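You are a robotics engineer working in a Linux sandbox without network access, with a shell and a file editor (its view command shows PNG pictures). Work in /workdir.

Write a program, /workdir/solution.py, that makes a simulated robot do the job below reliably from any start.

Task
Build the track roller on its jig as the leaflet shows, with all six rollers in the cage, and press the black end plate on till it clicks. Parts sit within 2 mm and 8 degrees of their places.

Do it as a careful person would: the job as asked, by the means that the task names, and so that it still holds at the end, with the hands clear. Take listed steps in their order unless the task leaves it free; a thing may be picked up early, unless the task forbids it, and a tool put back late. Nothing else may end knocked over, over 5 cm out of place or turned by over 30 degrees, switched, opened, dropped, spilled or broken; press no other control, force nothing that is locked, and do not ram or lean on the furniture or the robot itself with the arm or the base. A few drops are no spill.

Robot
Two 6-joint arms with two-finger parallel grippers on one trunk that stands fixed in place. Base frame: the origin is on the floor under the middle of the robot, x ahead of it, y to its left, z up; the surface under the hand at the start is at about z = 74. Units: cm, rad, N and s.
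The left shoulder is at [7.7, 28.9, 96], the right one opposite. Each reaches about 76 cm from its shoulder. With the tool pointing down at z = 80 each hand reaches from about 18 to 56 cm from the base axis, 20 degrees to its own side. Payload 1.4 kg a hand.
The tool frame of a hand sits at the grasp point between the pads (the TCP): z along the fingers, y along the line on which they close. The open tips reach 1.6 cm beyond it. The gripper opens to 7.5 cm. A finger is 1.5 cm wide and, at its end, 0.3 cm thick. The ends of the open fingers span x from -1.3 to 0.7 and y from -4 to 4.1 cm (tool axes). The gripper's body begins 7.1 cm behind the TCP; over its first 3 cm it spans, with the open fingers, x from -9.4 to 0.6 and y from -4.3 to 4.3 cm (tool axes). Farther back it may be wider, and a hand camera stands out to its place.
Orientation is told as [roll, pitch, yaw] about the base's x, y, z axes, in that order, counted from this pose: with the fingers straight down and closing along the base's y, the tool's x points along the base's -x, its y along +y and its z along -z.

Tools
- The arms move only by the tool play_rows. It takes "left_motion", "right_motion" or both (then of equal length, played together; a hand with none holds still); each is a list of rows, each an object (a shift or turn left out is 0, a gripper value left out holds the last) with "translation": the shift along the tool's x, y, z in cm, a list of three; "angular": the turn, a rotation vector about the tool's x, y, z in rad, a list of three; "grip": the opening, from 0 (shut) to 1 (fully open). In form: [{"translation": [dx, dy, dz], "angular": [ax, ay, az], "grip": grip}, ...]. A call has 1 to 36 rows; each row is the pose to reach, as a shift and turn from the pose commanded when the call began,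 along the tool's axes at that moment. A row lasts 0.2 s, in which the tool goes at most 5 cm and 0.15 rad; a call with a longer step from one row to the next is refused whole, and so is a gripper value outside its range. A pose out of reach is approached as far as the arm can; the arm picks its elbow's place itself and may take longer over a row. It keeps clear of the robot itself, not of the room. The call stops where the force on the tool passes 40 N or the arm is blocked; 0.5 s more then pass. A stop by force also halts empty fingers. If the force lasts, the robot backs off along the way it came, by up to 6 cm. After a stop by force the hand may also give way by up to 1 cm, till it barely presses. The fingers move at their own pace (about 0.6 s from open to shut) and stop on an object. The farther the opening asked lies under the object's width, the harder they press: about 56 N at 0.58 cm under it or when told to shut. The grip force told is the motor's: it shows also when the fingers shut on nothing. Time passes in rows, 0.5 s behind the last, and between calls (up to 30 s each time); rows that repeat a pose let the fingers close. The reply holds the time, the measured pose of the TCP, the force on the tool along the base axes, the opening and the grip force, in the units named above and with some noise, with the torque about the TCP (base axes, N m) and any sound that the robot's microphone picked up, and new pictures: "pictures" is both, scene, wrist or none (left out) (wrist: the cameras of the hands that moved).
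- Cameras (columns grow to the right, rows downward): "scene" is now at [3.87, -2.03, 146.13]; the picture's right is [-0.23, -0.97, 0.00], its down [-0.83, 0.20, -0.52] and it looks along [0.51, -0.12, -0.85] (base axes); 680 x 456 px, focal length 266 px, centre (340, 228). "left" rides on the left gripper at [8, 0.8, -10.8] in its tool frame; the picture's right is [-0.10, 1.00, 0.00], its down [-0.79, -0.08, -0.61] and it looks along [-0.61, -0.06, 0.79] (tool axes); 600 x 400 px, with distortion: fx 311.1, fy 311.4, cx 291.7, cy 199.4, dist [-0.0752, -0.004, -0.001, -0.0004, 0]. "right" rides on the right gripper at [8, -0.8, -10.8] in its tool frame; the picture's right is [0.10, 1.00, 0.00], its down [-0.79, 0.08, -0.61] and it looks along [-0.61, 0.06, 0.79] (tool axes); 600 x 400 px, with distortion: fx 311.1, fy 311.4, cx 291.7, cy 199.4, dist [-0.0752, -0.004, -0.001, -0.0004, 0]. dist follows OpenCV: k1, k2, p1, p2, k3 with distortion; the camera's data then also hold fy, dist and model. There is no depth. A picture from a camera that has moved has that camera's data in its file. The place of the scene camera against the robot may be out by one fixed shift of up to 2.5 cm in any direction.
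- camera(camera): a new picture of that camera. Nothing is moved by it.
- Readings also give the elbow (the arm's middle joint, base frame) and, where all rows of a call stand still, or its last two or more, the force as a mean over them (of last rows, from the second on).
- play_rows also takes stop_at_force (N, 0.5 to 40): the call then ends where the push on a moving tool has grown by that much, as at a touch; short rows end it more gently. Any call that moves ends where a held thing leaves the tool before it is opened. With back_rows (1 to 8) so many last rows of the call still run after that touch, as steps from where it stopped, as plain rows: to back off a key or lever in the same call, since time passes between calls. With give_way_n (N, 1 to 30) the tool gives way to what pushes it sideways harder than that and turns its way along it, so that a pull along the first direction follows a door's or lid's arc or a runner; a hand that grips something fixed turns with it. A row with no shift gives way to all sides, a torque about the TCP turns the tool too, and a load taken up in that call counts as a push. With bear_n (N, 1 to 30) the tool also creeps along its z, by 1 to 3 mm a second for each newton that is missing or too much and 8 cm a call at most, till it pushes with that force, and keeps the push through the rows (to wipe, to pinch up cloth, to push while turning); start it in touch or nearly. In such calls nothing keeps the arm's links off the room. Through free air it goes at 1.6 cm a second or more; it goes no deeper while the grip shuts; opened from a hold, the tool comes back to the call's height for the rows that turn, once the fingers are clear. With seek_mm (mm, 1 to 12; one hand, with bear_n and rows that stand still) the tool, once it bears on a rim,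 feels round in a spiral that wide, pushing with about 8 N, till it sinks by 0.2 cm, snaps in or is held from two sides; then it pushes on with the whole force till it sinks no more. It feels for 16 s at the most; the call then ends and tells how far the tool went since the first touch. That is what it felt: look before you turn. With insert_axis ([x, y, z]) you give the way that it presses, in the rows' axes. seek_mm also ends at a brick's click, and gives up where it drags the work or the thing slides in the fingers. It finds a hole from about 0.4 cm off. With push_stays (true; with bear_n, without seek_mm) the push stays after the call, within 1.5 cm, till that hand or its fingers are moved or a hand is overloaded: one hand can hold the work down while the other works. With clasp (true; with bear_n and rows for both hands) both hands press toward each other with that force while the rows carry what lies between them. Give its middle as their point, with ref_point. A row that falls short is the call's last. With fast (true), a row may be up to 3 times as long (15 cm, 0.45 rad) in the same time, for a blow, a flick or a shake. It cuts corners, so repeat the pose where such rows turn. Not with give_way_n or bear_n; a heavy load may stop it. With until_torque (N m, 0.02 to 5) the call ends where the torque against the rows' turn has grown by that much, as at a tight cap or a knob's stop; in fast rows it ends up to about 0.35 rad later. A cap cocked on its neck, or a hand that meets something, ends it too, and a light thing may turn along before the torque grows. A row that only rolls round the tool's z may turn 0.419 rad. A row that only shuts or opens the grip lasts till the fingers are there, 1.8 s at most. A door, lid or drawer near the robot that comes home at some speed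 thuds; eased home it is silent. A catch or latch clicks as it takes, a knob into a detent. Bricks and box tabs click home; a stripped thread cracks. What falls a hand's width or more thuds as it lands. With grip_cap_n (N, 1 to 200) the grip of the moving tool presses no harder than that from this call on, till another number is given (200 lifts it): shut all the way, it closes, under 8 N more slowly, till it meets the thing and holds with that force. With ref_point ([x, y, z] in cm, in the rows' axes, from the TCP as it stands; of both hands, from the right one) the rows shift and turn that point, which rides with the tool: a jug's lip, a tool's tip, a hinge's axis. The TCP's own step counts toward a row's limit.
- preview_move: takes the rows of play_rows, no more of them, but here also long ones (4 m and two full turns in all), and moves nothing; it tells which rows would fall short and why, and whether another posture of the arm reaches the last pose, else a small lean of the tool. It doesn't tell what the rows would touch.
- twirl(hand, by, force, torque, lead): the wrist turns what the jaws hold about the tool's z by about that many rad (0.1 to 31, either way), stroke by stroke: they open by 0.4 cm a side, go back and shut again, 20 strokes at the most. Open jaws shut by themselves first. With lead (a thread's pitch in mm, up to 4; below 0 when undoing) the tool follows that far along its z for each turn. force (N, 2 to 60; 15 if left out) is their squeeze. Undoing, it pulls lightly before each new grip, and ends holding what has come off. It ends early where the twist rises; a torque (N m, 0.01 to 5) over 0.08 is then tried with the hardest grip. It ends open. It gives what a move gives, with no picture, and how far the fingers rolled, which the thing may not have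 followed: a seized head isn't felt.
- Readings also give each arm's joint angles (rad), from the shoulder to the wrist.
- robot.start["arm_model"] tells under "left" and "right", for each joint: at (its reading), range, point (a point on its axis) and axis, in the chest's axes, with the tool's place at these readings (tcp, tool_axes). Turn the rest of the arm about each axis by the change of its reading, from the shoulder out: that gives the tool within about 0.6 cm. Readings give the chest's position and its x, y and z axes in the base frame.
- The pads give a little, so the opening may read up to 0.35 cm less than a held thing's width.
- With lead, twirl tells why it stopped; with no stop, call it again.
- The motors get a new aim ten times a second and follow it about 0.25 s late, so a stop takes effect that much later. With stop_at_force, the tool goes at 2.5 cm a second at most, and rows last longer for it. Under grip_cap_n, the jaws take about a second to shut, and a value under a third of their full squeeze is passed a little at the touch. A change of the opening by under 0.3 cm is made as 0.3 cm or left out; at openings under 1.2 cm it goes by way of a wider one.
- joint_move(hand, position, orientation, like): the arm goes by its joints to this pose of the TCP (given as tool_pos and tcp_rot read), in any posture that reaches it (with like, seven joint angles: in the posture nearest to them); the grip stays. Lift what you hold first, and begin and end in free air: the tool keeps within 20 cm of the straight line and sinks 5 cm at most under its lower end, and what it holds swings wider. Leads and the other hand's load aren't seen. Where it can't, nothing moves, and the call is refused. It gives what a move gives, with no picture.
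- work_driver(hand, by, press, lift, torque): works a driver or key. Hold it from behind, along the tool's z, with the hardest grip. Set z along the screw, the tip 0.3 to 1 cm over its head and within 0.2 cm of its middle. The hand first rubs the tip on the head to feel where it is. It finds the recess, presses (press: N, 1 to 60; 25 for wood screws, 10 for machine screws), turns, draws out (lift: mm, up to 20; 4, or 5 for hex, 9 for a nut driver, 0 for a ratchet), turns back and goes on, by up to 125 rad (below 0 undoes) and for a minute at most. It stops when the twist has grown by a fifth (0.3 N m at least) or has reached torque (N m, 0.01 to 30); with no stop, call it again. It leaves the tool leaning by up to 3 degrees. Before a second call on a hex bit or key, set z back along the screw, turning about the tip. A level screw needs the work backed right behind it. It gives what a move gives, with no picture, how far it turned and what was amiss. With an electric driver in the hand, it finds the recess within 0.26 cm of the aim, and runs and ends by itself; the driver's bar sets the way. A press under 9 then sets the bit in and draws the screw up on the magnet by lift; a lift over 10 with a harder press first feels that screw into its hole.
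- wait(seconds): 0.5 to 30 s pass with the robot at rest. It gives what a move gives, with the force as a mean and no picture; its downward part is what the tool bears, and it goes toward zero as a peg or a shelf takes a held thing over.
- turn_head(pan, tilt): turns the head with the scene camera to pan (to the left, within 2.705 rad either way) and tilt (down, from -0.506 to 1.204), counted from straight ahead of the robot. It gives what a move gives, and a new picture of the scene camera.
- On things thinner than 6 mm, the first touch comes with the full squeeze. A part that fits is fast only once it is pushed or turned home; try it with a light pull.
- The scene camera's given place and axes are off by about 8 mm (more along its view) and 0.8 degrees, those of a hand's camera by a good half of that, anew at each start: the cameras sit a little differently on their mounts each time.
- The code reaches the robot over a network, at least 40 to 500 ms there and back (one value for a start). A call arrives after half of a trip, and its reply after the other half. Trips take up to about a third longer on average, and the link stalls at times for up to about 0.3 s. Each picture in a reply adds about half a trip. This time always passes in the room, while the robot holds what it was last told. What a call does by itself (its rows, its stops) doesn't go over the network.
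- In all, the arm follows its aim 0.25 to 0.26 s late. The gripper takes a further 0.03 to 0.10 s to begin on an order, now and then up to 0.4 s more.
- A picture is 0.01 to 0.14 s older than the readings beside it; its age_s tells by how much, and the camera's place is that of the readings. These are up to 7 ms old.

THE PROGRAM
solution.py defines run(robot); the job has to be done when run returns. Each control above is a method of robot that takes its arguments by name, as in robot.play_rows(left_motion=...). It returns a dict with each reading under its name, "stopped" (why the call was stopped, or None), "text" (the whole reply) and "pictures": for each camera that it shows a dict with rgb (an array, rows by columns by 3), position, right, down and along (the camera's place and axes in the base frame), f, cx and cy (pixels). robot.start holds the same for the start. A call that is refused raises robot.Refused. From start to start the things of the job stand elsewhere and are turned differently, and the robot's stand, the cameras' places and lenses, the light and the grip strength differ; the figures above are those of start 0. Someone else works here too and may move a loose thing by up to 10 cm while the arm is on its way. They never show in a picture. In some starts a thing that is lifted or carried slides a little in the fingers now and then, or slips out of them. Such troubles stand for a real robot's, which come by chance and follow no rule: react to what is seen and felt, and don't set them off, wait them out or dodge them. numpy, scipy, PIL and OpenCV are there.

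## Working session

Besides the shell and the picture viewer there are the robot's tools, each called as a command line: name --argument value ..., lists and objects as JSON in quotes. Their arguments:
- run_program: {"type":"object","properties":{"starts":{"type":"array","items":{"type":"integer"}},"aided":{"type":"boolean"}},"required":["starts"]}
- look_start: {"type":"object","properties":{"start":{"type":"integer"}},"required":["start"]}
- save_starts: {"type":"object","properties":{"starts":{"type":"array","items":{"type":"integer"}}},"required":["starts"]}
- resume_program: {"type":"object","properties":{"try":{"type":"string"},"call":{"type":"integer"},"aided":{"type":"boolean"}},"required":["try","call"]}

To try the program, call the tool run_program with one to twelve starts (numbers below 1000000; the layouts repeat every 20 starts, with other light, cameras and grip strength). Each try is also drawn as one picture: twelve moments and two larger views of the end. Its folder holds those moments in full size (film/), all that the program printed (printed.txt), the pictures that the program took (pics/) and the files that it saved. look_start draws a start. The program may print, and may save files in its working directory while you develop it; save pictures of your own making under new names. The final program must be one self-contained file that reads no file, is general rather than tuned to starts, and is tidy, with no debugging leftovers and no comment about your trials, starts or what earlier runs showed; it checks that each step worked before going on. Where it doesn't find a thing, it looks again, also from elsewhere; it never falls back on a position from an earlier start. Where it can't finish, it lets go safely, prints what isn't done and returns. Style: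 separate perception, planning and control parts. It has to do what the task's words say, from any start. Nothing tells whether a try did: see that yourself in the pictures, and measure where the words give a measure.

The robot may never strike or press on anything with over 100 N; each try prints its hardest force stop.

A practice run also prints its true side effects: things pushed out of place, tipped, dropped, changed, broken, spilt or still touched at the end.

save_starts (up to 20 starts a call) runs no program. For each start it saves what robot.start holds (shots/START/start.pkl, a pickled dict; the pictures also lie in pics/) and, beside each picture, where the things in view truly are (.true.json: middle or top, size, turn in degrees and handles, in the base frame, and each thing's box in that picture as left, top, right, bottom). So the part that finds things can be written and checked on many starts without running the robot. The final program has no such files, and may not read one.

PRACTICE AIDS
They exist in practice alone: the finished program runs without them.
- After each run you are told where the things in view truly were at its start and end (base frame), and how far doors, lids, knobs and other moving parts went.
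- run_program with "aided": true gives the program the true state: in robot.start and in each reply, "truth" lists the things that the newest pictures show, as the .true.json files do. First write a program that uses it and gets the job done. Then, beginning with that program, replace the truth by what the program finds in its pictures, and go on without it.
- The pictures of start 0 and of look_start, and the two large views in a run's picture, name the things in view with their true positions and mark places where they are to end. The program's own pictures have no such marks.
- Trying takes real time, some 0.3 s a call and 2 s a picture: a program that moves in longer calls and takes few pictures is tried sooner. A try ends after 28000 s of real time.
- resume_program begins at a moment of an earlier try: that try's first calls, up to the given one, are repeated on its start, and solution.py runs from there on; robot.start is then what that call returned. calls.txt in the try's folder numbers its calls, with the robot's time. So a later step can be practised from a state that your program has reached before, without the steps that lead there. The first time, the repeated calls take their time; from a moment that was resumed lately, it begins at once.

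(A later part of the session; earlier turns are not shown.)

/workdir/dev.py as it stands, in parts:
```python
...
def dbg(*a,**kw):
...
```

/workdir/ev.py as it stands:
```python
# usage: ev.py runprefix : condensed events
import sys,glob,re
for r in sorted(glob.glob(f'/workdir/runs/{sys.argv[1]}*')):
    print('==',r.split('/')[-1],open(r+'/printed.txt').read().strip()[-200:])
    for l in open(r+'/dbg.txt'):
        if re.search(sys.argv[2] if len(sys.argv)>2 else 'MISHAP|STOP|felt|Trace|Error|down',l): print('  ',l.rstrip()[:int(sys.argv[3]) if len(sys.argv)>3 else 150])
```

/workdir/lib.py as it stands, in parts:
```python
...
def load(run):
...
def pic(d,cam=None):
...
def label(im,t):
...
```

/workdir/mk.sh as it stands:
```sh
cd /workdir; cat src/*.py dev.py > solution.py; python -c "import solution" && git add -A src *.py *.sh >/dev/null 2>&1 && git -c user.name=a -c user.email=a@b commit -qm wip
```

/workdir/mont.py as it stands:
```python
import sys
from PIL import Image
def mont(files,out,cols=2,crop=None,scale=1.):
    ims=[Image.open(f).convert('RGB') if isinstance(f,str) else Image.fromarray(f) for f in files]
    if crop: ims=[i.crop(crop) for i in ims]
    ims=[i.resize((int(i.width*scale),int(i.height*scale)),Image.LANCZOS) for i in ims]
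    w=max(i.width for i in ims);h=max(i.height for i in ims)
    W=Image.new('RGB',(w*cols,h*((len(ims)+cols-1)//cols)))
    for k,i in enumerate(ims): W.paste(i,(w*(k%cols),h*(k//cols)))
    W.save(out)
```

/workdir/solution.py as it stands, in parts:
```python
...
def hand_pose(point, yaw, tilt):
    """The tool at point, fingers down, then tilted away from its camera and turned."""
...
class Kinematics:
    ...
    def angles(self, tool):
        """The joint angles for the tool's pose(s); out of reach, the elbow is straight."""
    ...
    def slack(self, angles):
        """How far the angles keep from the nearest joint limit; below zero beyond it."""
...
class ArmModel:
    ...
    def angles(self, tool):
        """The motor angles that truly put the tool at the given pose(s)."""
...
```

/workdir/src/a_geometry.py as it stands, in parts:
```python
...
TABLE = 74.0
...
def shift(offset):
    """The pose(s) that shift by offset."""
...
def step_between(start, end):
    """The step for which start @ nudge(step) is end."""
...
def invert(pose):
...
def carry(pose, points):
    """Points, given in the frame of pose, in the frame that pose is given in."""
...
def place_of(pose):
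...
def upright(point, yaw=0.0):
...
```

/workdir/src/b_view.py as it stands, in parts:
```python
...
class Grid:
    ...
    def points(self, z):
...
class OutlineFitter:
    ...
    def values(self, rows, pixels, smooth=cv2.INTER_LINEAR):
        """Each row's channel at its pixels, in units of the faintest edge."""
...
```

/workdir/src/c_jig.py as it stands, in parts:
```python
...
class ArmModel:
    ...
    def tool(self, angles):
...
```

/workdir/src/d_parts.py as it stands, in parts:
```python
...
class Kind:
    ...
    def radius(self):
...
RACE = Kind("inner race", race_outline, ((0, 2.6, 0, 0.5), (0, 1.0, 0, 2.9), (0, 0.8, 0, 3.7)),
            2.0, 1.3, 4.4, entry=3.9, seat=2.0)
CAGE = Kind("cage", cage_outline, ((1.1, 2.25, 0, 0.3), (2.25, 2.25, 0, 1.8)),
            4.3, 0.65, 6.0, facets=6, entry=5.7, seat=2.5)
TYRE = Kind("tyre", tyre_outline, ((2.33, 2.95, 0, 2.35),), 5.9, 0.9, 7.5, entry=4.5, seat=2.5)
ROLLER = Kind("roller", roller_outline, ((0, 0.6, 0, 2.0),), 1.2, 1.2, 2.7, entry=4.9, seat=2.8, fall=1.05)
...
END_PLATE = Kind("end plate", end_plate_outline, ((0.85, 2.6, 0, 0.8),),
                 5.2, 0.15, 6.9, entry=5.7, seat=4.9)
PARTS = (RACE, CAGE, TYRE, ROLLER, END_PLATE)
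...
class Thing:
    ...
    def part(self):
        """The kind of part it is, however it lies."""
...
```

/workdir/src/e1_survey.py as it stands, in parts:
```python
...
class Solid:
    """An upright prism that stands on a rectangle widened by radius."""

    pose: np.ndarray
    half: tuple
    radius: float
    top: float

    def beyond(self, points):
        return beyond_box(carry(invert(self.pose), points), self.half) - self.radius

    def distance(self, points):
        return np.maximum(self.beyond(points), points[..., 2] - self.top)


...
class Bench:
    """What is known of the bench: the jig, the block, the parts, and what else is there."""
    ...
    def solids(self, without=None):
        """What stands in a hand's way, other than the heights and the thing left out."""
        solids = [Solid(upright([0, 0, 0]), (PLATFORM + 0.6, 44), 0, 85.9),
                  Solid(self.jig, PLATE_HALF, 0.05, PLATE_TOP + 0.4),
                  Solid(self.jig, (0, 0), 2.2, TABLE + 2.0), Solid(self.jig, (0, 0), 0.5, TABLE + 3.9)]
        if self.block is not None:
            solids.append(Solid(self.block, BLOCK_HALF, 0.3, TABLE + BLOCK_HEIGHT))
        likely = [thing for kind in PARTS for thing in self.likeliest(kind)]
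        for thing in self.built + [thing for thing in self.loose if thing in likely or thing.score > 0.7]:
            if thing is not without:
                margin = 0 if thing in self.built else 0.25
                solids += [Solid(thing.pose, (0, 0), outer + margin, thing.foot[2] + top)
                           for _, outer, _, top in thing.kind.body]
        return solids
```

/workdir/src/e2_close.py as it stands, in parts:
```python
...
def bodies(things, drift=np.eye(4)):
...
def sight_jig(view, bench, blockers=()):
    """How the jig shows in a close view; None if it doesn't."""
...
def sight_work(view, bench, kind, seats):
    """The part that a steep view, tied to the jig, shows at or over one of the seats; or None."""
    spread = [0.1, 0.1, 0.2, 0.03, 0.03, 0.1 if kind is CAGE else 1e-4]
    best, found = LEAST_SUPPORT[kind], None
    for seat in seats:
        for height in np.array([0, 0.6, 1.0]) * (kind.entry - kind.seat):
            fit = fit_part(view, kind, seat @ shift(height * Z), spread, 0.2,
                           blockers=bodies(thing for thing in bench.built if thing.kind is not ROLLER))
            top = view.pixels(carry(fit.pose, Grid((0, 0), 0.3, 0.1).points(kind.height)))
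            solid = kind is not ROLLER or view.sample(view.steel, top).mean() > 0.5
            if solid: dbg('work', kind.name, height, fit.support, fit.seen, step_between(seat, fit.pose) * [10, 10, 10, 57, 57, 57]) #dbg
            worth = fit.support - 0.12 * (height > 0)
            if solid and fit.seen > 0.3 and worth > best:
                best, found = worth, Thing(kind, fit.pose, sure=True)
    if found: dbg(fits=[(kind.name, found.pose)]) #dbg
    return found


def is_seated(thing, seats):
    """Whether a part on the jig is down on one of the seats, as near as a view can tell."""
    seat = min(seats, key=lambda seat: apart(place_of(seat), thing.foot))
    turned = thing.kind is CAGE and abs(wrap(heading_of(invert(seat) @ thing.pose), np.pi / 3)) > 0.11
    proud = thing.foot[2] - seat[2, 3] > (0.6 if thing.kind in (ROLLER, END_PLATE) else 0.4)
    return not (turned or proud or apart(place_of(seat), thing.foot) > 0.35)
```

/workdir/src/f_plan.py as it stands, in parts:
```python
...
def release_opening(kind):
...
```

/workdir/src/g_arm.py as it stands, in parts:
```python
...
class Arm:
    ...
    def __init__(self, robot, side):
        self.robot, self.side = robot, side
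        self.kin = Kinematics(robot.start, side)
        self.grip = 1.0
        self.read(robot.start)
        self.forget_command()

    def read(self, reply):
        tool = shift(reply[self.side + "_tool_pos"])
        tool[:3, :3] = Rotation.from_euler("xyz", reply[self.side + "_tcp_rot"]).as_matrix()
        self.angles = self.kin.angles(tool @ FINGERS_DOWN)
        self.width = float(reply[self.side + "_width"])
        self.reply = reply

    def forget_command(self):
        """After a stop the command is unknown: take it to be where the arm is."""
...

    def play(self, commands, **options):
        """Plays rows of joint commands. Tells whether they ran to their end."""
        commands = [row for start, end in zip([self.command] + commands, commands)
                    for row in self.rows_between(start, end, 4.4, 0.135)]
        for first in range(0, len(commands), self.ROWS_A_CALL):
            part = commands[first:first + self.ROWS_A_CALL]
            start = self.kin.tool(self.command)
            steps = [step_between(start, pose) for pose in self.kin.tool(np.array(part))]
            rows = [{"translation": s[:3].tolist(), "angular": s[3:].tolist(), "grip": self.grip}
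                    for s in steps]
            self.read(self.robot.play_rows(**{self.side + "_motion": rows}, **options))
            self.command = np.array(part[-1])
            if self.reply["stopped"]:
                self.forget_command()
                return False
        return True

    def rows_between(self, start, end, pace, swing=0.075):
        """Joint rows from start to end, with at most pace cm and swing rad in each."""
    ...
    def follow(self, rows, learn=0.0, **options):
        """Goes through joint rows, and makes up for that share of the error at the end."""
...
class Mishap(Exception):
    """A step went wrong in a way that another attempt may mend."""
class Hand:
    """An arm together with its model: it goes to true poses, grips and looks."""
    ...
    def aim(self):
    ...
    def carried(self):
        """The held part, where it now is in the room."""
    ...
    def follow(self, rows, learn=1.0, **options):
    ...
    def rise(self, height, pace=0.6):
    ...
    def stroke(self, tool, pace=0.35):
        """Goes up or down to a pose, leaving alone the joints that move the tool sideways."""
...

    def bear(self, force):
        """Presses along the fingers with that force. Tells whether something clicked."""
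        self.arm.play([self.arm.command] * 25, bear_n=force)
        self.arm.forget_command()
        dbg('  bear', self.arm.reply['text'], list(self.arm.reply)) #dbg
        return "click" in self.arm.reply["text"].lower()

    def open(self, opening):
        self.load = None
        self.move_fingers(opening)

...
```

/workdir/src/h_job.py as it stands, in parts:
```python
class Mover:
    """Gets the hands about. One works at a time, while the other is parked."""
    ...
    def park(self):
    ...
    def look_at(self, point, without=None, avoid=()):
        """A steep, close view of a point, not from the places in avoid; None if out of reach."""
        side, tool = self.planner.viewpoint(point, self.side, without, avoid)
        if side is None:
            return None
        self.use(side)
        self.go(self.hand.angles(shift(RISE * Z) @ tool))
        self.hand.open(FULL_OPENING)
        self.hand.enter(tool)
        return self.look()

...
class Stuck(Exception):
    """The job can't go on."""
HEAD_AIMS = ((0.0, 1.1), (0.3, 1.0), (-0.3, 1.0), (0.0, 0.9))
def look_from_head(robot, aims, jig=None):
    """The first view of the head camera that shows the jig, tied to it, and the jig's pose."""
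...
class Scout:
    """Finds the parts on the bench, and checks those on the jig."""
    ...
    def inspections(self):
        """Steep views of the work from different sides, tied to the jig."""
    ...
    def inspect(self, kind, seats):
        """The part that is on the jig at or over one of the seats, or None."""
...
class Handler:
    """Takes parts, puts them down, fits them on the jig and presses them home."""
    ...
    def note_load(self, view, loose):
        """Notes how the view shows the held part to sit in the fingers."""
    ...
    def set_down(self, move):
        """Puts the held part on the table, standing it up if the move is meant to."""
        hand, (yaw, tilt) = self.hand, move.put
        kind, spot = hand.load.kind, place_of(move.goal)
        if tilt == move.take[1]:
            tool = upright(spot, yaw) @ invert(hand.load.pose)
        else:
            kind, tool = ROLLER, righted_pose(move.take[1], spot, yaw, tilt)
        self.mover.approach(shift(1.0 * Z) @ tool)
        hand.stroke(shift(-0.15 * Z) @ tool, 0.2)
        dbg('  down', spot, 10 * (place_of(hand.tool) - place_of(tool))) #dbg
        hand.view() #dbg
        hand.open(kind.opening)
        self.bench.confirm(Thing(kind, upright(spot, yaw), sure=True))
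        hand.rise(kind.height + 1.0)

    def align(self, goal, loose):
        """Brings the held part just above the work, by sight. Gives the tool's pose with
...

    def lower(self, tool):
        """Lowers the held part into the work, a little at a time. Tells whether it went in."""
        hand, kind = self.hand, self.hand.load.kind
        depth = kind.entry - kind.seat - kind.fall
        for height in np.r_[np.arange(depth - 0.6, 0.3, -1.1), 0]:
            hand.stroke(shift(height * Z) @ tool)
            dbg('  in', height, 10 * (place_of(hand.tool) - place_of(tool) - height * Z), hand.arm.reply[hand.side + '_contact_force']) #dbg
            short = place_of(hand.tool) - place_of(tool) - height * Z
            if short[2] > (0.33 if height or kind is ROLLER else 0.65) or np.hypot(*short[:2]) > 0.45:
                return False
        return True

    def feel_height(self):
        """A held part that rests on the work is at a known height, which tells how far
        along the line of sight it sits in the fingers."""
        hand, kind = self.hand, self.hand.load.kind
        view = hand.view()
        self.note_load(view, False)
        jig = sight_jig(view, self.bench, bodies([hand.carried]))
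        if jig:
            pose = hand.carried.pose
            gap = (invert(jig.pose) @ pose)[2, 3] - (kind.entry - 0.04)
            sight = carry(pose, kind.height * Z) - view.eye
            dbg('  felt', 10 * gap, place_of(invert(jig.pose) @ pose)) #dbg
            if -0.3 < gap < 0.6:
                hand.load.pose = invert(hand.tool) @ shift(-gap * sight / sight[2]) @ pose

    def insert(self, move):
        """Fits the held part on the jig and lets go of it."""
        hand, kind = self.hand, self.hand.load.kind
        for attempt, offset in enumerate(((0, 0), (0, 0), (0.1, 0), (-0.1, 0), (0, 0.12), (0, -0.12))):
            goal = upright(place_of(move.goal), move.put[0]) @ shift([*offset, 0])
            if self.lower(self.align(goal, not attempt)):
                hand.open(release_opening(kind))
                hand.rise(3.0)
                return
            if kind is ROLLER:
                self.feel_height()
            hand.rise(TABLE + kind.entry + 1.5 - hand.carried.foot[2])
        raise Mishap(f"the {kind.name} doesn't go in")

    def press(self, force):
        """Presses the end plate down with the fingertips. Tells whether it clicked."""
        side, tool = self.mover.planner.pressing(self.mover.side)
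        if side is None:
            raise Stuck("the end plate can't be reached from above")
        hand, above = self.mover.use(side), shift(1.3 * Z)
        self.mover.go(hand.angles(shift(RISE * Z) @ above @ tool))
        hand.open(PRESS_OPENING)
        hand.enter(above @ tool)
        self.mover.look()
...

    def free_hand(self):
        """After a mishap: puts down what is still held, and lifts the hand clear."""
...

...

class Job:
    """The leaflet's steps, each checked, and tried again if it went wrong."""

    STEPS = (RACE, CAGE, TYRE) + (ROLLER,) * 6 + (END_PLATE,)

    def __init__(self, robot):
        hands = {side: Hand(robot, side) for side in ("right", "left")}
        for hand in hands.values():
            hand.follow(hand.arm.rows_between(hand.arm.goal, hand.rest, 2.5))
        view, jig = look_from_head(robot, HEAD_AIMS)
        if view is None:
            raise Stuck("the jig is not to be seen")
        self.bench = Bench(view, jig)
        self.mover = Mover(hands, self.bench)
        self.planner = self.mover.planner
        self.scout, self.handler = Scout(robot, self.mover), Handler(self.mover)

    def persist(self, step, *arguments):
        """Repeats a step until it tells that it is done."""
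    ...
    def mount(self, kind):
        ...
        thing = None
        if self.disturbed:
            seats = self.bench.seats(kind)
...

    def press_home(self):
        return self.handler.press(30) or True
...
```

```bash
cd /workdir && cat > ed.py <<'E'
import os; os.chdir('/workdir')
def sub(f,a,b,cnt=1):
    f='src/'+[x for x in sorted(os.listdir('src')) if x.startswith(f)][0]
    s=open(f).read(); assert a in s,(f,a); open(f,'w').write(s.replace(a,b,cnt))
def between(f,a,b,new):
    f='src/'+[x for x in sorted(os.listdir('src')) if x.startswith(f)][0]
    s=open(f).read(); i=s.index(a); j=s.index(b,i) if b else len(s); open(f,'w').write(s[:i]+new+s[j:])
E
python - <<'E'
from ed import *
sub('g','''        self.grip = 1.0
''','''        self.grip, self.clicks = 1.0, 0
''')
sub('g','''        self.reply = reply
''','''        self.clicks += any(sound in str(reply.get("heard")) for sound in ("snap", "click"))
        self.reply = reply
''')
between('g','''            steps = [step_between(start, pose) for''','''            self.command = np.array(part[-1])''','''            self.send([step_between(start, pose) for pose in self.kin.tool(np.array(part))], **options)
''')
sub('g','''    def play(self, commands''','''    def send(self, steps, **options):
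        rows = [{"translation": step[:3].tolist(), "angular": step[3:].tolist(), "grip": self.grip}
                for step in steps]
        self.read(self.robot.play_rows(**{self.side + "_motion": rows}, **options))

    def press(self, force, back):
        """Bears along the fingers till something clicks, then eases the command back till
        the tool has come away by back."""
        clicks = self.clicks
        for _ in range(2):
            self.send(np.zeros((25, 6)), bear_n=force)
            dbg('  bear', self.reply[self.side + '_contact_force'], self.reply[self.side + '_tool_pos'], self.reply.get('heard')) #dbg
            if self.clicks > clicks or self.reply["stopped"]:
                break
        pressed = self.kin.tool(self.angles)
        for _ in range(24):
            self.send(np.outer([0.4, 0.8, 1.2], np.r_[-Z, 0, 0, 0]))
            if step_between(pressed, self.kin.tool(self.angles))[2] < -back:
                break
        dbg('  back', self.reply[self.side + '_contact_force'], self.reply[self.side + '_tool_pos']) #dbg
        self.forget_command()

    def play(self, commands''')
between('g','    def bear(self','    def open(self','')
between('h','''        """Presses the end plate down''','''        side, tool =''','''        """Presses the end plate down with the fingertips."""
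''')
between('h','''        hand.view() #dbg
        clicked =''','''    def free_hand''','''        hand.arm.press(force, 2.0)

''')
between('h','''    def lower(self, tool):''','''    def press(self''','''    def lower(self, tool):
        """Lowers the held part into the work, a little at a time. Tells whether it went in."""
        hand, kind = self.hand, self.hand.load.kind
        depth = kind.entry - kind.seat - kind.fall
        for height in np.r_[np.arange(depth - 0.7, 0.3, -1.1), 0]:
            hand.stroke(shift(height * Z) @ tool)
            short = place_of(hand.tool) - place_of(tool) - height * Z
            dbg('  in', height, 10 * short, hand.arm.reply[hand.side + '_contact_force']) #dbg
            if short[2] > (0.5 if height or kind is ROLLER else 0.65) or np.hypot(*short[:2]) > 0.45:
                return False
        return True

    def feel_height(self):
        """Tells by sight how far a roller that was held up is above the rim. If it rests on
        the rim, that shows how far along the line of sight it sits in the fingers."""
        hand = self.hand
        view = hand.view()
        self.note_load(view, False)
        jig = sight_jig(view, self.bench, bodies([hand.carried]))
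        if jig is None:
            return 0.0
        pose = hand.carried.pose
        foot = place_of(invert(jig.pose) @ pose)
        gap = foot[2] - (ROLLER.entry - 0.04)
        dbg('  felt', 10 * gap, foot) #dbg
        if -0.2 < gap < 0.6:
            sight = carry(pose, ROLLER.height * Z) - view.eye
            hand.load.pose = invert(hand.tool) @ shift(-gap * sight / sight[2]) @ pose
        return gap if np.hypot(*foot[:2]) < TYRE.radius else 0.0

    def insert(self, move):
        """Fits the held part on the jig and lets go of it."""
        hand, kind = self.hand, self.hand.load.kind
        for attempt, offset in enumerate(((0, 0), (0, 0), (0.1, 0), (-0.1, 0), (0, 0.12), (0, -0.12))):
            goal = upright(place_of(move.goal), move.put[0]) @ shift([*offset, 0])
            if self.lower(self.align(goal, not attempt)) or kind is ROLLER and self.feel_height() < -0.7:
                hand.open(release_opening(kind))
                hand.rise(3.0)
                return
            hand.rise(TABLE + kind.entry + 1.5 - hand.aim[2, 3] + hand.tool[2, 3] - hand.carried.foot[2])
        raise Mishap(f"the {kind.name} doesn't go in")

''')
sub('h','''            hand.rise(TABLE + kind.entry + 1.5 - hand.aim[2, 3] + hand.tool[2, 3] - hand.carried.foot[2])''','''            hand.rise(TABLE + kind.entry + 1.5 - (hand.aim @ hand.load.pose)[2, 3])''')
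sub('h','''                break
        return found

''','''                break
        return found

    def recount(self):
        """Looks at all rollers again, and strikes out those not seen to be seated."""
        doubtful = [thing for thing in self.bench.built if thing.kind is ROLLER]
        for view in self.inspections():
            for roller in list(doubtful):
                found = sight_work(view, self.bench, ROLLER, [roller.pose])
                if found and is_seated(found, [roller.pose]):
                    doubtful.remove(roller)
            if not doubtful:
                break
        self.bench.built = [thing for thing in self.bench.built if thing not in doubtful]

''')
between('h','class Job:','    def persist','''class Job:
    """The leaflet's steps, each checked, and tried again if it went wrong."""

    def __init__(self, robot):
        hands = {side: Hand(robot, side) for side in ("right", "left")}
        for hand in hands.values():
            hand.follow(hand.arm.rows_between(hand.arm.goal, hand.rest, 2.5))
        view, jig = look_from_head(robot, HEAD_AIMS)
        if view is None:
            raise Stuck("the jig is not to be seen")
        self.bench = Bench(view, jig)
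        self.mover = Mover(hands, self.bench)
        self.planner = self.mover.planner
        self.scout, self.handler = Scout(robot, self.mover), Handler(self.mover)
        self.unchecked = False

''')
sub('h','self.disturbed','self.unchecked',99)
between('h','    def press_home',None,'''    def fill_cage(self):
        """Done when a last look shows a roller in every pocket."""
        while self.bench.missing(ROLLER):
            self.persist(self.mount, ROLLER)
        self.scout.recount()
        self.unchecked = self.bench.missing(ROLLER) > 0
        return not self.unchecked

    def press_home(self):
        """Done when the end plate has clicked and is seen in its seat."""
        for force in (28, 32, 35):
            self.handler.press(force)
            if self.clicks() > self.clicks_before:
                seats = self.bench.seats(END_PLATE)
                plate = self.scout.inspect(END_PLATE, seats)
                if plate and is_seated(plate, seats):
                    return True
                raise Stuck("the end plate isn't in its seat")
        raise Stuck("the end plate doesn't click")

    def clicks(self):
        return sum(hand.arm.clicks for hand in self.mover.hands.values())

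    def build(self):
        self.persist(self.calibrate)
        self.persist(self.clear_jig)
        for kind in (RACE, CAGE, TYRE):
            self.persist(self.mount, kind)
        self.persist(self.fill_cage)
        self.clicks_before = self.clicks()
        self.persist(self.mount, END_PLATE)
        self.persist(self.press_home)

    def withdraw(self):
        """Puts down what is held and takes the hands away from the work."""
        self.handler.free_hand()
        self.mover.park()
        return True

    def undone(self):
        missing = [f"{self.bench.missing(kind)} x {kind.name}" for kind in PARTS if self.bench.missing(kind)]
        return f"not fitted: {', '.join(missing)}" if missing else "the end plate is not pressed home"


def run(robot):
    try:
        job = Job(robot)
    except (Stuck, Mishap) as trouble:
        print(f"Nothing is done: {trouble}.")
        return
    try:
        job.build()
        print("The track roller is built.")
    except Stuck as trouble:
        print(f"Not done: {trouble}; {job.undone()}.")
    try:
        job.persist(job.withdraw)
    except Stuck as trouble:
        print(f"The hands are not clear: {trouble}.")

''')
sub('e1','''    """An upright prism that stands on a rectangle widened by radius."""''','''    """An upright prism that stands on a rectangle widened by radius. Where a touch from
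    above does no harm, the room over it counts several times."""''')
sub('e1','''    top: float

''','''    top: float
    over: float = 1.0

''')
sub('e1','points[..., 2] - self.top)','self.over * (points[..., 2] - self.top))')
sub('e1','''                margin = 0 if thing in self.built else 0.25
                solids += [Solid(thing.pose, (0, 0), outer + margin, thing.foot[2] + top)''','''                margin, over = (0, 4) if thing in self.built else (0.25, 1)
                solids += [Solid(thing.pose, (0, 0), outer + margin, thing.foot[2] + top, over)''')
sub('e2','''    proud = thing.foot[2] - seat[2, 3] > (0.6 if thing.kind in (ROLLER, END_PLATE) else 0.4)''','''    proud = thing.foot[2] - seat[2, 3] > 0.6''')
E
sh mk.sh
```

```text
(no output)
```

run_program --starts '[107,103,100,117]' --aided true

```text
start 107: the program ran to its end; ended at 1462 s after 566 calls; force stops 0; side effects: none; picture: runs/019_start107/film.png
truly, at the start (base frame, cm): flanged inner race middle [30.6, 2.8, 75.8], turned -67.0 degrees; brass cage middle [32.7, 14.1, 74.9], turned -91.0 degrees; steel tyre middle [44.4, 26.5, 75.2], turned -64.0 degrees; bearing roller middle [37.6, 6.3, 75.8], turned -151.0 degrees; bearing roller middle [42.0, 2.2, 75.8], turned -124.0 degrees; bearing roller middle [23.6, 12.9, 75.0], turned -15.0 degrees; bearing roller middle [48.9, -17.1, 75.0], turned 110.0 degrees; bearing roller middle [44.1, 8.3, 75.0], turned 52.0 degrees; bearing roller middle [52.5, -0.2, 75.0], turned 156.0 degrees; black end plate middle [50.1, -7.3, 74.4], turned -59.0 degrees; roller block middle [37.3, -10.0, 74.6], turned -90.0 degrees; green steel type middle [39.9, -25.3, 77.0], turned -90.0 degrees; purple steel type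 middle [44.7, -25.3, 77.0], turned -90.0 degrees; red steel type middle [39.9, -29.7, 77.0], turned 0.0 degrees; type block middle [42.3, -27.5, 75.1], turned -90.0 degrees; white steel type middle [44.7, -29.7, 77.0], turned -180.0 degrees
truly, at the end (base frame, cm): flanged inner race middle [38.8, 3.5, 77.8], turned -97.0 degrees; brass cage middle [38.8, 3.5, 77.4], turned -89.0 degrees; steel tyre middle [38.8, 3.6, 77.7], turned -124.0 degrees; bearing roller middle [38.8, 1.8, 77.8], turned 120.0 degrees; bearing roller middle [40.2, 4.4, 77.8], turned -145.0 degrees; bearing roller middle [38.8, 5.3, 77.8], turned 135.0 degrees; bearing roller middle [37.3, 4.4, 77.8], turned 151.0 degrees; bearing roller middle [40.3, 2.7, 77.8], turned -78.0 degrees; bearing roller middle [37.3, 2.7, 77.8], turned -82.0 degrees; black end plate middle [38.8, 3.5, 79.3], turned -25.0 degrees; green hose plug middle [28.9, 38.9, 74.7], turned -180.0 degrees; red hose plug middle [33.4, 51.9, 74.7], turned -180.0 degrees; blue steel type middle [39.9, -56.3, 77.0], turned 0.0 degrees; blue hose plug middle [37.9, 36.4, 74.7], turned -180.0 degrees; orange steel type middle [39.9, -60.7, 77.0], turned -90.0 degrees; yellow hose plug middle [42.4, 49.9, 74.7], turned -180.0 degrees
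The track roller is built.

start 103: the program ran to its end; ended at 665 s after 355 calls; force stops 0; side effects: none; picture: runs/019_start103/film.png
truly, at the start (base frame, cm): flanged inner race middle [33.6, 6.6, 75.8], turned -96.0 degrees; brass cage middle [18.5, 1.7, 74.9], turned 23.0 degrees; steel tyre middle [38.4, 19.1, 75.2], turned 153.0 degrees; bearing roller middle [44.1, 11.5, 75.0], turned -61.0 degrees; bearing roller middle [28.4, -12.7, 74.6], turned 80.0 degrees; bearing roller middle [26.7, 1.7, 75.0], turned 40.0 degrees; bearing roller middle [29.2, 18.7, 75.0], turned -102.0 degrees; bearing roller middle [25.8, -16.9, 75.0], turned -141.0 degrees; bearing roller middle [37.5, 12.4, 75.0], turned -9.0 degrees; black end plate middle [23.1, 10.8, 74.4], turned 65.0 degrees; blue hose plug middle [32.9, 31.4, 74.7], turned -180.0 degrees; roller block middle [36.7, -12.9, 74.6], turned -79.0 degrees; green hose plug middle [23.9, 33.9, 74.7], turned -180.0 degrees; green steel type middle [34.9, -30.3, 77.0], turned -90.0 degrees; yellow hose plug middle [37.4, 44.9, 74.7], turned -180.0 degrees; red hose plug middle [28.4, 46.9, 74.7], turned -180.0 degrees
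truly, at the end (base frame, cm): flanged inner race middle [33.8, -1.5, 77.8], turned -66.0 degrees; brass cage middle [18.5, 1.7, 74.9], turned 23.0 degrees; steel tyre middle [38.4, 19.1, 75.2], turned 153.0 degrees; bearing roller middle [44.1, 11.5, 75.0], turned -61.0 degrees; bearing roller middle [28.4, -12.7, 74.6], turned 80.0 degrees; bearing roller middle [26.7, 1.7, 75.0], turned 40.0 degrees; black end plate middle [23.1, 10.8, 74.4], turned 65.0 degrees; red hose plug middle [28.4, 46.9, 74.7], turned -180.0 degrees; green hose plug middle [23.9, 33.9, 74.7], turned -180.0 degrees; red steel type middle [34.9, -34.7, 77.0], turned 0.0 degrees; blue steel type middle [34.9, -61.3, 77.0], turned 0.0 degrees; white steel type middle [39.7, -34.7, 77.0], turned -180.0 degrees; green steel type middle [34.9, -30.3, 77.0], turned -90.0 degrees; yellow hose plug middle [37.4, 44.9, 74.7], turned -180.0 degrees; brass wedge middle [45.8, -53.0, 77.2], turned -90.0 degrees; yellow steel type middle [39.7, -61.3, 77.0], turned -90.0 degrees
Not done: the cage is no longer there; not fitted: 1 x cage, 1 x tyre, 6 x roller, 1 x end plate.

start 100: the program ran to its end; ended at 1384 s after 524 calls; force stops 0; side effects: none; picture: runs/019_start100/film.png
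truly, at the start (base frame, cm): flanged inner race middle [52.4, 16.5, 75.8], turned -125.0 degrees; brass cage middle [50.9, -0.3, 74.9], turned -179.0 degrees; steel tyre middle [56.6, -10.3, 75.2], turned 2.0 degrees; bearing roller middle [33.3, -2.2, 75.0], turned -107.0 degrees; bearing roller middle [56.3, 5.4, 75.0], turned 36.0 degrees; bearing roller middle [41.4, 8.9, 75.0], turned -5.0 degrees; bearing roller middle [26.9, -22.4, 75.0], turned -19.0 degrees; bearing roller middle [35.5, -10.6, 75.0], turned -127.0 degrees; black end plate middle [54.2, -20.5, 74.4], turned 48.0 degrees; red hose plug middle [38.4, 41.9, 74.7], turned -180.0 degrees; green hose plug middle [33.9, 28.9, 74.7], turned -180.0 degrees; roller block middle [42.3, -20.0, 74.6], turned -90.0 degrees; yellow hose plug middle [47.4, 39.9, 74.7], turned -180.0 degrees; blue hose plug middle [42.9, 26.4, 74.7], turned -180.0 degrees; green steel type middle [44.9, -35.3, 77.0], turned -90.0 degrees; purple steel type middle [49.7, -35.3, 77.0], turned -90.0 degrees
truly, at the end (base frame, cm): flanged inner race middle [43.8, -6.5, 77.8], turned -155.0 degrees; brass cage middle [43.8, -6.5, 77.4], turned 150.0 degrees; steel tyre middle [43.8, -6.5, 77.7], turned 12.0 degrees; bearing roller middle [43.7, -4.8, 77.8], turned -147.0 degrees; bearing roller middle [42.3, -7.3, 77.8], turned 68.0 degrees; bearing roller middle [42.3, -5.7, 77.8], turned -15.0 degrees; bearing roller middle [45.3, -5.7, 77.8], turned -179.0 degrees; bearing roller middle [43.8, -8.2, 77.8], turned -118.0 degrees; bearing roller middle [45.3, -7.3, 77.8], turned 74.0 degrees; black end plate middle [43.8, -6.5, 79.3], turned 78.0 degrees; red hose plug middle [38.4, 41.9, 74.7], turned -180.0 degrees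; red steel type middle [44.9, -39.7, 77.0], turned 0.0 degrees; green hose plug middle [33.9, 28.9, 74.7], turned -180.0 degrees; green steel type middle [44.9, -35.3, 77.0], turned -90.0 degrees; type block middle [47.3, -37.5, 75.1], turned -90.0 degrees; white steel type middle [49.7, -39.7, 77.0], turned -180.0 degrees
The track roller is built.

start 117: the program ran to its end; ended at 653 s after 238 calls; force stops 0; side effects: none; picture: runs/019_start117/film.png
truly, at the start (base frame, cm): flanged inner race middle [45.9, 18.7, 75.8], turned -10.0 degrees; brass cage middle [40.5, -13.8, 74.9], turned -120.0 degrees; steel tyre middle [57.4, 10.8, 75.2], turned -57.0 degrees; bearing roller middle [33.2, -9.8, 75.0], turned 89.0 degrees; bearing roller middle [45.7, -20.5, 75.0], turned -162.0 degrees; bearing roller middle [53.6, -13.4, 75.0], turned -125.0 degrees; bearing roller middle [37.0, 11.1, 75.0], turned 168.0 degrees; bearing roller middle [33.9, 3.9, 75.0], turned 67.0 degrees; bearing roller middle [33.7, -0.9, 75.0], turned -76.0 degrees; black end plate middle [28.7, 7.0, 74.4], turned -75.0 degrees; blue hose plug middle [18.8, 27.8, 74.7], turned -135.0 degrees; leaflet middle [61.1, 30.6, 87.3], turned -41.0 degrees; roller block middle [51.1, -5.4, 74.6], turned -45.0 degrees; green steel type middle [63.8, -14.4, 77.0], turned -45.0 degrees
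truly, at the end (base frame, cm): flanged inner race middle [42.7, 5.2, 77.8], turned -60.0 degrees; brass cage middle [42.7, 5.2, 77.4], turned -105.0 degrees; steel tyre middle [57.4, 10.8, 75.2], turned -57.0 degrees; bearing roller middle [33.2, -9.8, 75.0], turned 89.0 degrees; bearing roller middle [45.7, -20.5, 75.0], turned -162.0 degrees; bearing roller middle [53.6, -13.4, 75.0], turned -125.0 degrees; bearing roller middle [37.0, 11.1, 75.0], turned 168.0 degrees; bearing roller middle [33.9, 3.9, 75.0], turned 67.0 degrees; bearing roller middle [33.7, -0.9, 75.0], turned -76.0 degrees; black end plate middle [28.7, 7.0, 74.4], turned -75.0 degrees; hose chart middle [27.0, 65.9, 87.3], turned -45.0 degrees; blue hose plug middle [18.8, 27.8, 74.7], turned -135.0 degrees
Not done: no tyre is to be found; not fitted: 1 x tyre, 6 x roller, 1 x end plate.
```

```bash
cd /workdir; python ev.py 019_start10[07] 'MISHAP|STOP|felt|Trace|Error|down|bear|back|work end plate 0.00' 120; sed -n '/recognise cage/,$p' runs/019_start103/dbg.txt | head -24 | cut -c1-130;  sed -n '/recognise tyre/,$p' runs/019_start117/dbg.txt | grep -v " jig" | head -12 | cut -c1-130
```

```text
== 019_start100 The track roller is built.
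   330 MISHAP the jig doesn't show
   334   down [26.4 6.4 74.0] [0.6 0.1 5.0]
   371 MISHAP the fingers missed the roller
   398   felt -1.06 [1.4 0.8 4.8]
   501 work end plate 0.00 0.99 1.00 [-0.3 -0.8 1.1 0.7 0.4 0.0]
   508   bear [-7.80 -0.60 28.10] [43.58 -5.96 81.12] snap
   518   back [0.60 0.80 -1.80] [42.65 -6.47 84.17]
   522 work end plate 0.00 0.95 1.00 [-0.4 -0.9 -0.1 0.8 0.3 0.0]
== 019_start107 The track roller is built.
   81   down [39.2 17.6 74.0] [-0.3 -0.2 -0.1]
   101   down [40.8 12.8 74.0] [0.4 0.4 1.3]
   123   down [45.6 17.6 74.0] [0.0 0.0 -0.2]
   264   felt 2.37 [1.4 0.9 5.1]
   345   felt 1.70 [1.5 -0.9 5.0]
   428   felt -1.11 [-1.4 -0.8 4.7]
   493 STOPPED stopped in row 8 (right hand): the held thing left the tool; the commanded pose is now the measured one
   493 MISHAP the end plate left the fingers
   498 work end plate 0.00 0.24 1.00 [-0.9 2.4 -1.7 -0.9 0.1 -0.0]
   502 work end plate 0.00 0.21 1.00 [-1.1 0.2 -1.6 -0.7 0.7 0.0]
   506 work end plate 0.00 0.26 1.00 [1.1 -0.9 0.2 0.8 0.6 -0.0]
   543 work end plate 0.00 0.95 1.00 [-0.4 -0.3 1.6 0.2 0.4 0.0]
   550   bear [-7.50 -2.80 27.90] [38.01 4.66 81.37] snap
   560   back [-0.70 0.20 -2.70] [36.95 3.49 83.41]
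   564 work end plate 0.00 0.92 1.00 [-0.2 -0.5 0.2 0.4 0.4 -0.0]
101 recognise cage [65.4 -24.8 74.0] 0.38 []
105 jig 0.87 0.43 [-2.3 0.0 -0.6 -0.3 -0.1 -0.1]
113 recognise cage [20.8 0.2 74.0] 0.81 [[1.00 [-0.6 0.2 0.0]]]
113 locate cage 0.51 1.00 [4.5 4.2 0.0]
113 TAKE cage [20.7 0.8 74.0] right 1.90 [327.8 -12.0] [149.9 -12.0]
117 locate cage 0.50 1.00 [0.0 0.6 0.6]
117   off [5.5 2.0 92.3]
123 locate cage 0.51 1.00 [-0.2 0.0 0.6]
123   off [5.0 1.8 89.1]
129 locate cage 0.52 1.00 [0.1 0.2 0.3]
129   off [4.2 1.5 88.4]
135 locate cage 0.51 1.00 [-0.2 -0.2 0.1]
135   off [3.9 1.4 87.9]
141   shut 0.00 [3.6 1.1 108.1]
142 MISHAP the fingers missed the cage
147 recognise cage [20.7 0.9 74.2] 1.00 [[1.00 [-0.4 -0.6 -0.2]]]
147 locate cage 0.51 1.00 [3.5 5.0 0.1]
147 TAKE cage [20.6 0.8 74.0] right 2.00 [318.8 -12.0] [149.9 -12.0]
151 jig 0.72 0.43 [0.1 1.3 0.2 0.1 -0.0 -0.3]
151 locate cage 0.36 1.00 [0.6 2.2 1.0]
151   off [-2.2 -1.7 99.5]
157 locate cage 0.36 1.00 [0.4 0.4 1.0]
157   off [-3.2 -2.0 98.1]
163 locate cage 0.35 1.00 [0.4 0.4 0.6]
144 recognise tyre [59.4 11.0 74.0] 0.85 []
```

```bash
cd /workdir && python - <<'E'
from lib import *
L=load('019_start103'); D={d['n']:d for d in L}
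for n in range(113,119): d=D[n]; print(n,d['right_tool_pos'],d['right_tcp_rot'],d['right_contact_force'],d['stopped'],[l for l in d['text'].split('\n') if not l.startswith(('left','right_','t:','chest','head','right joints'))])
M=load('019_start117'); E={d['n']:d for d in M}
N=load('019_start100'); F={d['n']:d for d in N}
ims=[label(pic(d)['rgb'],d['n']) for d in (D[113],D[117],E[144],F[330])]
mont(ims,'a.png',2)
E
sed -n '/^3[12][0-9] /p;/^33[0-9] /p;/^3[56][0-9] /p;/^37[0-2] /p' runs/019_start100/dbg.txt | cut -c1-110
```

```text
113 [19.08, 1.94, 87.87] [-0.012, 0.452, -0.331] [0.5, 0.2, 1.2] None []
114 [19.06, 1.93, 87.86] [-0.014, 0.452, -0.333] [0.4, -0.3, 0.5] None ["right hand out of reach, approached as far as the arm can: row 1 (row 1: the arm would meet the robot's body; short by 2.2 cm and 0.017 rad)"]
115 [19.01, 1.92, 87.85] [-0.014, 0.452, -0.333] [0.0, -1.0, 0.7] None []
116 [19.03, 1.96, 87.82] [-0.012, 0.452, -0.331] [1.5, -1.2, 0.4] None ["right hand out of reach, approached as far as the arm can: row 1 (row 1: the arm would meet the robot's body; short by 1.8 cm and 0.087 rad)"]
117 [19.03, 1.96, 87.81] [-0.012, 0.452, -0.331] [0.8, -0.3, 0.4] None []
118 [19.01, 1.96, 87.8] [-0.012, 0.452, -0.331] [-0.2, -0.2, 1.1] None ["right hand out of reach, approached as far as the arm can: row 1 (row 1: the arm would meet the robot's body; short by 2.1 cm and 0.087 rad)"]
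310 jig 0.79 0.63 [-0.1 0.5 0.5 -0.1 0.1 0.1]
310 jig 0.80 0.63 [-0.1 0.5 0.4 -0.1 0.1 0.1]
310 work roller 0.00 0.73 1.00 [0.9 0.3 1.0 -0.5 0.8 -0.0]
310 work roller 1.26 0.77 1.00 [0.5 1.2 11.8 -1.2 0.5 0.0]
310 work roller 2.10 0.52 1.00 [-0.0 1.7 21.0 -1.7 -0.1 0.0]
314 recognise roller [62.2 -31.4 74.0] 0.82 [[0.98 [-0.2 0.2 0.0]]]
314 locate roller 0.73 1.00 [0.2 0.4 0.0]
314 TAKE roller [62.0 -31.2 74.0] right 4.60 [0.0 22.0] [30.0 22.0]
318 locate roller 0.85 1.00 [-3.5 0.0 -0.2]
318   off [2.6 3.0 1.5]
321 locate roller 0.91 1.00 [-1.4 -0.0 0.9]
321   off [1.7 0.5 -1.2]
323 locate roller 0.93 1.00 [-0.7 -0.3 0.8]
323   off [0.6 -0.1 1.0]
325   shut 1.05 [0.2 0.3 -0.9]
326 load 0.75 0.50 [-0.9 -0.0 -0.0 0.0 -0.0 -0.0]
330 load 0.61 0.50 [1.5 0.0 -0.0 -0.0 0.1 0.0]
330 MISHAP the jig doesn't show
334   down [26.4 6.4 74.0] [0.6 0.1 5.0]
350 jig 0.78 0.41 [0.2 0.0 -0.8 0.2 -0.1 -0.0]
350 jig 0.78 0.41 [0.2 0.0 -0.8 0.2 -0.1 -0.0]
350 work roller 1.26 0.29 1.00 [0.1 -1.8 13.2 1.7 0.1 0.0]
350 work roller 2.10 0.60 1.00 [0.1 -0.5 20.6 0.4 -0.1 -0.0]
350 TAKE roller [43.6 -8.8 78.9] right 2.50 [30.0 8.0] [30.0 8.0]
354 jig 0.76 0.58 [0.3 0.6 -0.7 0.1 -0.0 -0.0]
354 locate roller 0.49 1.00 [-1.0 0.7 -0.1]
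354   off [2.0 -0.2 2.8]
358 locate roller 0.44 1.00 [-0.8 -3.4 -0.4]
358   off [-0.6 4.0 0.4]
362 locate roller 0.39 1.00 [4.7 -0.1 2.1]
362   off [-4.1 -2.3 -2.4]
365 locate roller 0.61 1.00 [3.3 1.1 1.9]
365   off [-2.2 -3.0 -2.3]
370   shut 0.00 [-0.8 -0.1 -2.1]
371 MISHAP the fingers missed the roller
```

View /workdir/a.png

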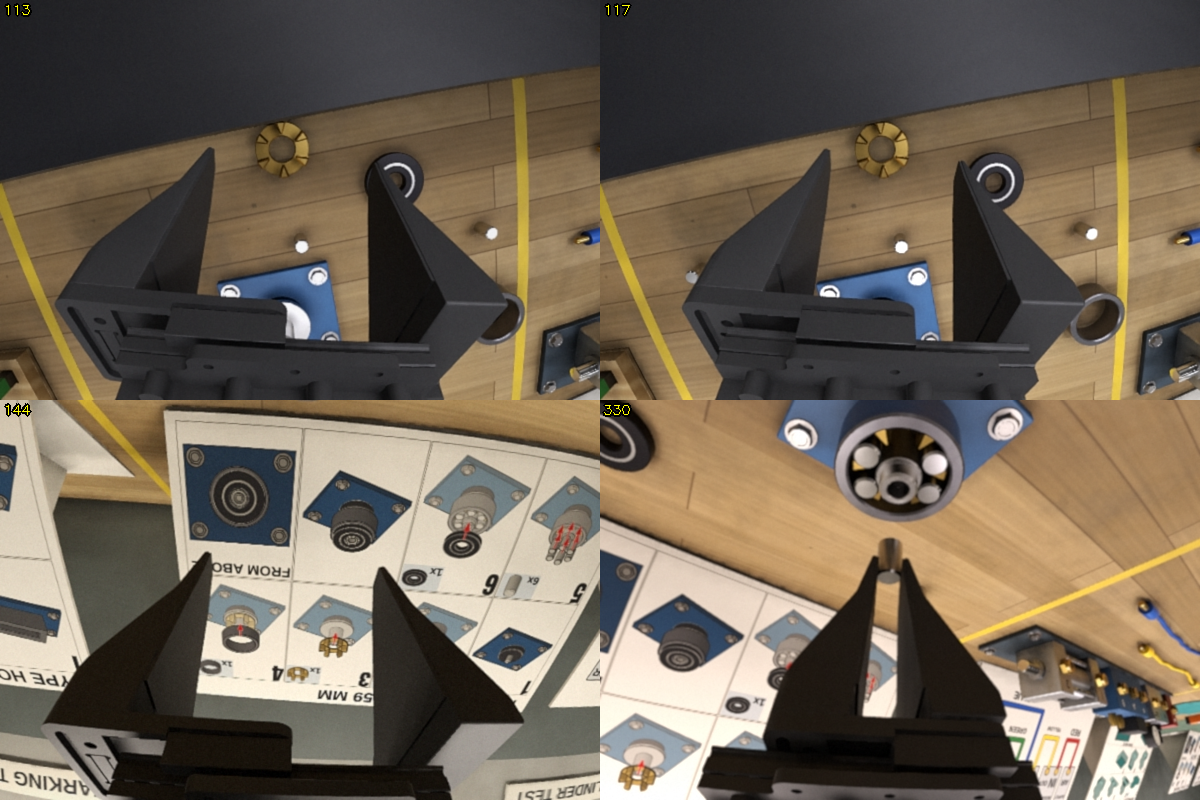

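```bash
cd /workdir && cat src/*.py > solution.py && cat >> solution.py <<'E'
import pickle
def dbg(*a,**k): pass
def run(robot):
    hands={s:Hand(robot,s) for s in ("right","left")}
    for h in hands.values(): h.follow(h.arm.rows_between(h.arm.goal,h.rest,2.5))
    out=[]
    for side,y in (("right",1.7),("right",-8),("left",1.7)):
        h=hands[side]; start=h.arm.kin.tool(h.arm.command); base=h.arm.kin.base
        for yaw in (-120,-90,-60,-30,0,30,60,90,120,150,180):
            for tilt,z in ((-12,76.3),(0,76.3),(15,76.3),(0,82)):
                sg=1 if side=="right" else -1
                T=[hand_pose(np.array([x,y,z]),np.radians(sg*yaw),np.radians(tilt)) for x in np.arange(33,14.9,-0.75)]
                q=h.arm.kin.angles(np.array(T)); ok=h.arm.kin.slack(q)>0.02
                if not ok[0] or ok.sum()<12: continue
                T=[t for t,o in zip(T,ok) if o]
                q0=h.arm.kin.angles(shift(15*Z)@T[0])
                pre=list(h.arm.kin.tool(np.linspace(h.arm.command,q0,6)[1:]))
                rows=[step_between(start,t) for t in pre+T]
                try: r=robot.preview_move(**{side+"_motion":[{"translation":s[:3].tolist(),"angular":s[3:].tolist(),"grip":0.8} for s in rows]})
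                except robot.Refused as e: print('refused',e); continue
                out.append((side,y,yaw,tilt,z,T,r['text']))
    pickle.dump(out,open('probe.pkl','wb')); print(out[0][-1][-500:])
E
```

```text
(no output)
```

run_program --starts '[103]' --aided true

```text
start 103: the program ran to its end; ended at 32 s after 96 calls; force stops 0; side effects: none; picture: runs/020_start103/film.png
truly, at the start (base frame, cm): flanged inner race middle [33.6, 6.6, 75.8], turned -96.0 degrees; brass cage middle [18.5, 1.7, 74.9], turned 23.0 degrees; steel tyre middle [38.4, 19.1, 75.2], turned 153.0 degrees; bearing roller middle [44.1, 11.5, 75.0], turned -61.0 degrees; bearing roller middle [28.4, -12.7, 74.6], turned 80.0 degrees; bearing roller middle [26.7, 1.7, 75.0], turned 40.0 degrees; bearing roller middle [29.2, 18.7, 75.0], turned -102.0 degrees; bearing roller middle [25.8, -16.9, 75.0], turned -141.0 degrees; bearing roller middle [37.5, 12.4, 75.0], turned -9.0 degrees; black end plate middle [23.1, 10.8, 74.4], turned 65.0 degrees; blue hose plug middle [32.9, 31.4, 74.7], turned -180.0 degrees; roller block middle [36.7, -12.9, 74.6], turned -79.0 degrees; green hose plug middle [23.9, 33.9, 74.7], turned -180.0 degrees; green steel type middle [34.9, -30.3, 77.0], turned -90.0 degrees; yellow hose plug middle [37.4, 44.9, 74.7], turned -180.0 degrees; red hose plug middle [28.4, 46.9, 74.7], turned -180.0 degrees
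truly, at the end (base frame, cm): flanged inner race middle [33.6, 6.6, 75.8], turned -96.0 degrees; brass cage middle [18.5, 1.7, 74.9], turned 23.0 degrees; steel tyre middle [38.4, 19.1, 75.2], turned 153.0 degrees; bearing roller middle [44.1, 11.5, 75.0], turned -61.0 degrees; bearing roller middle [28.4, -12.7, 74.6], turned 80.0 degrees; bearing roller middle [26.7, 1.7, 75.0], turned 40.0 degrees; bearing roller middle [29.2, 18.7, 75.0], turned -102.0 degrees; bearing roller middle [37.5, 12.4, 75.0], turned -9.0 degrees; black end plate middle [23.1, 10.8, 74.4], turned 65.0 degrees; red hose plug middle [28.4, 46.9, 74.7], turned -180.0 degrees; green hose plug middle [23.9, 33.9, 74.7], turned -180.0 degrees; blue steel type middle [34.9, -61.3, 77.0], turned 0.0 degrees; red steel type middle [34.9, -34.7, 77.0], turned 0.0 degrees; yellow hose plug middle [37.4, 44.9, 74.7], turned -180.0 degrees; orange steel type middle [34.9, -65.7, 77.0], turned -90.0 degrees; green steel type middle [34.9, -30.3, 77.0], turned -90.0 degrees
right hand would fall short: row 22, 23, 24, 25 (row 22: the arm would meet the robot's body; short by 0.6 cm and 0.0 rad; no clear posture reaches the last pose from here)
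```

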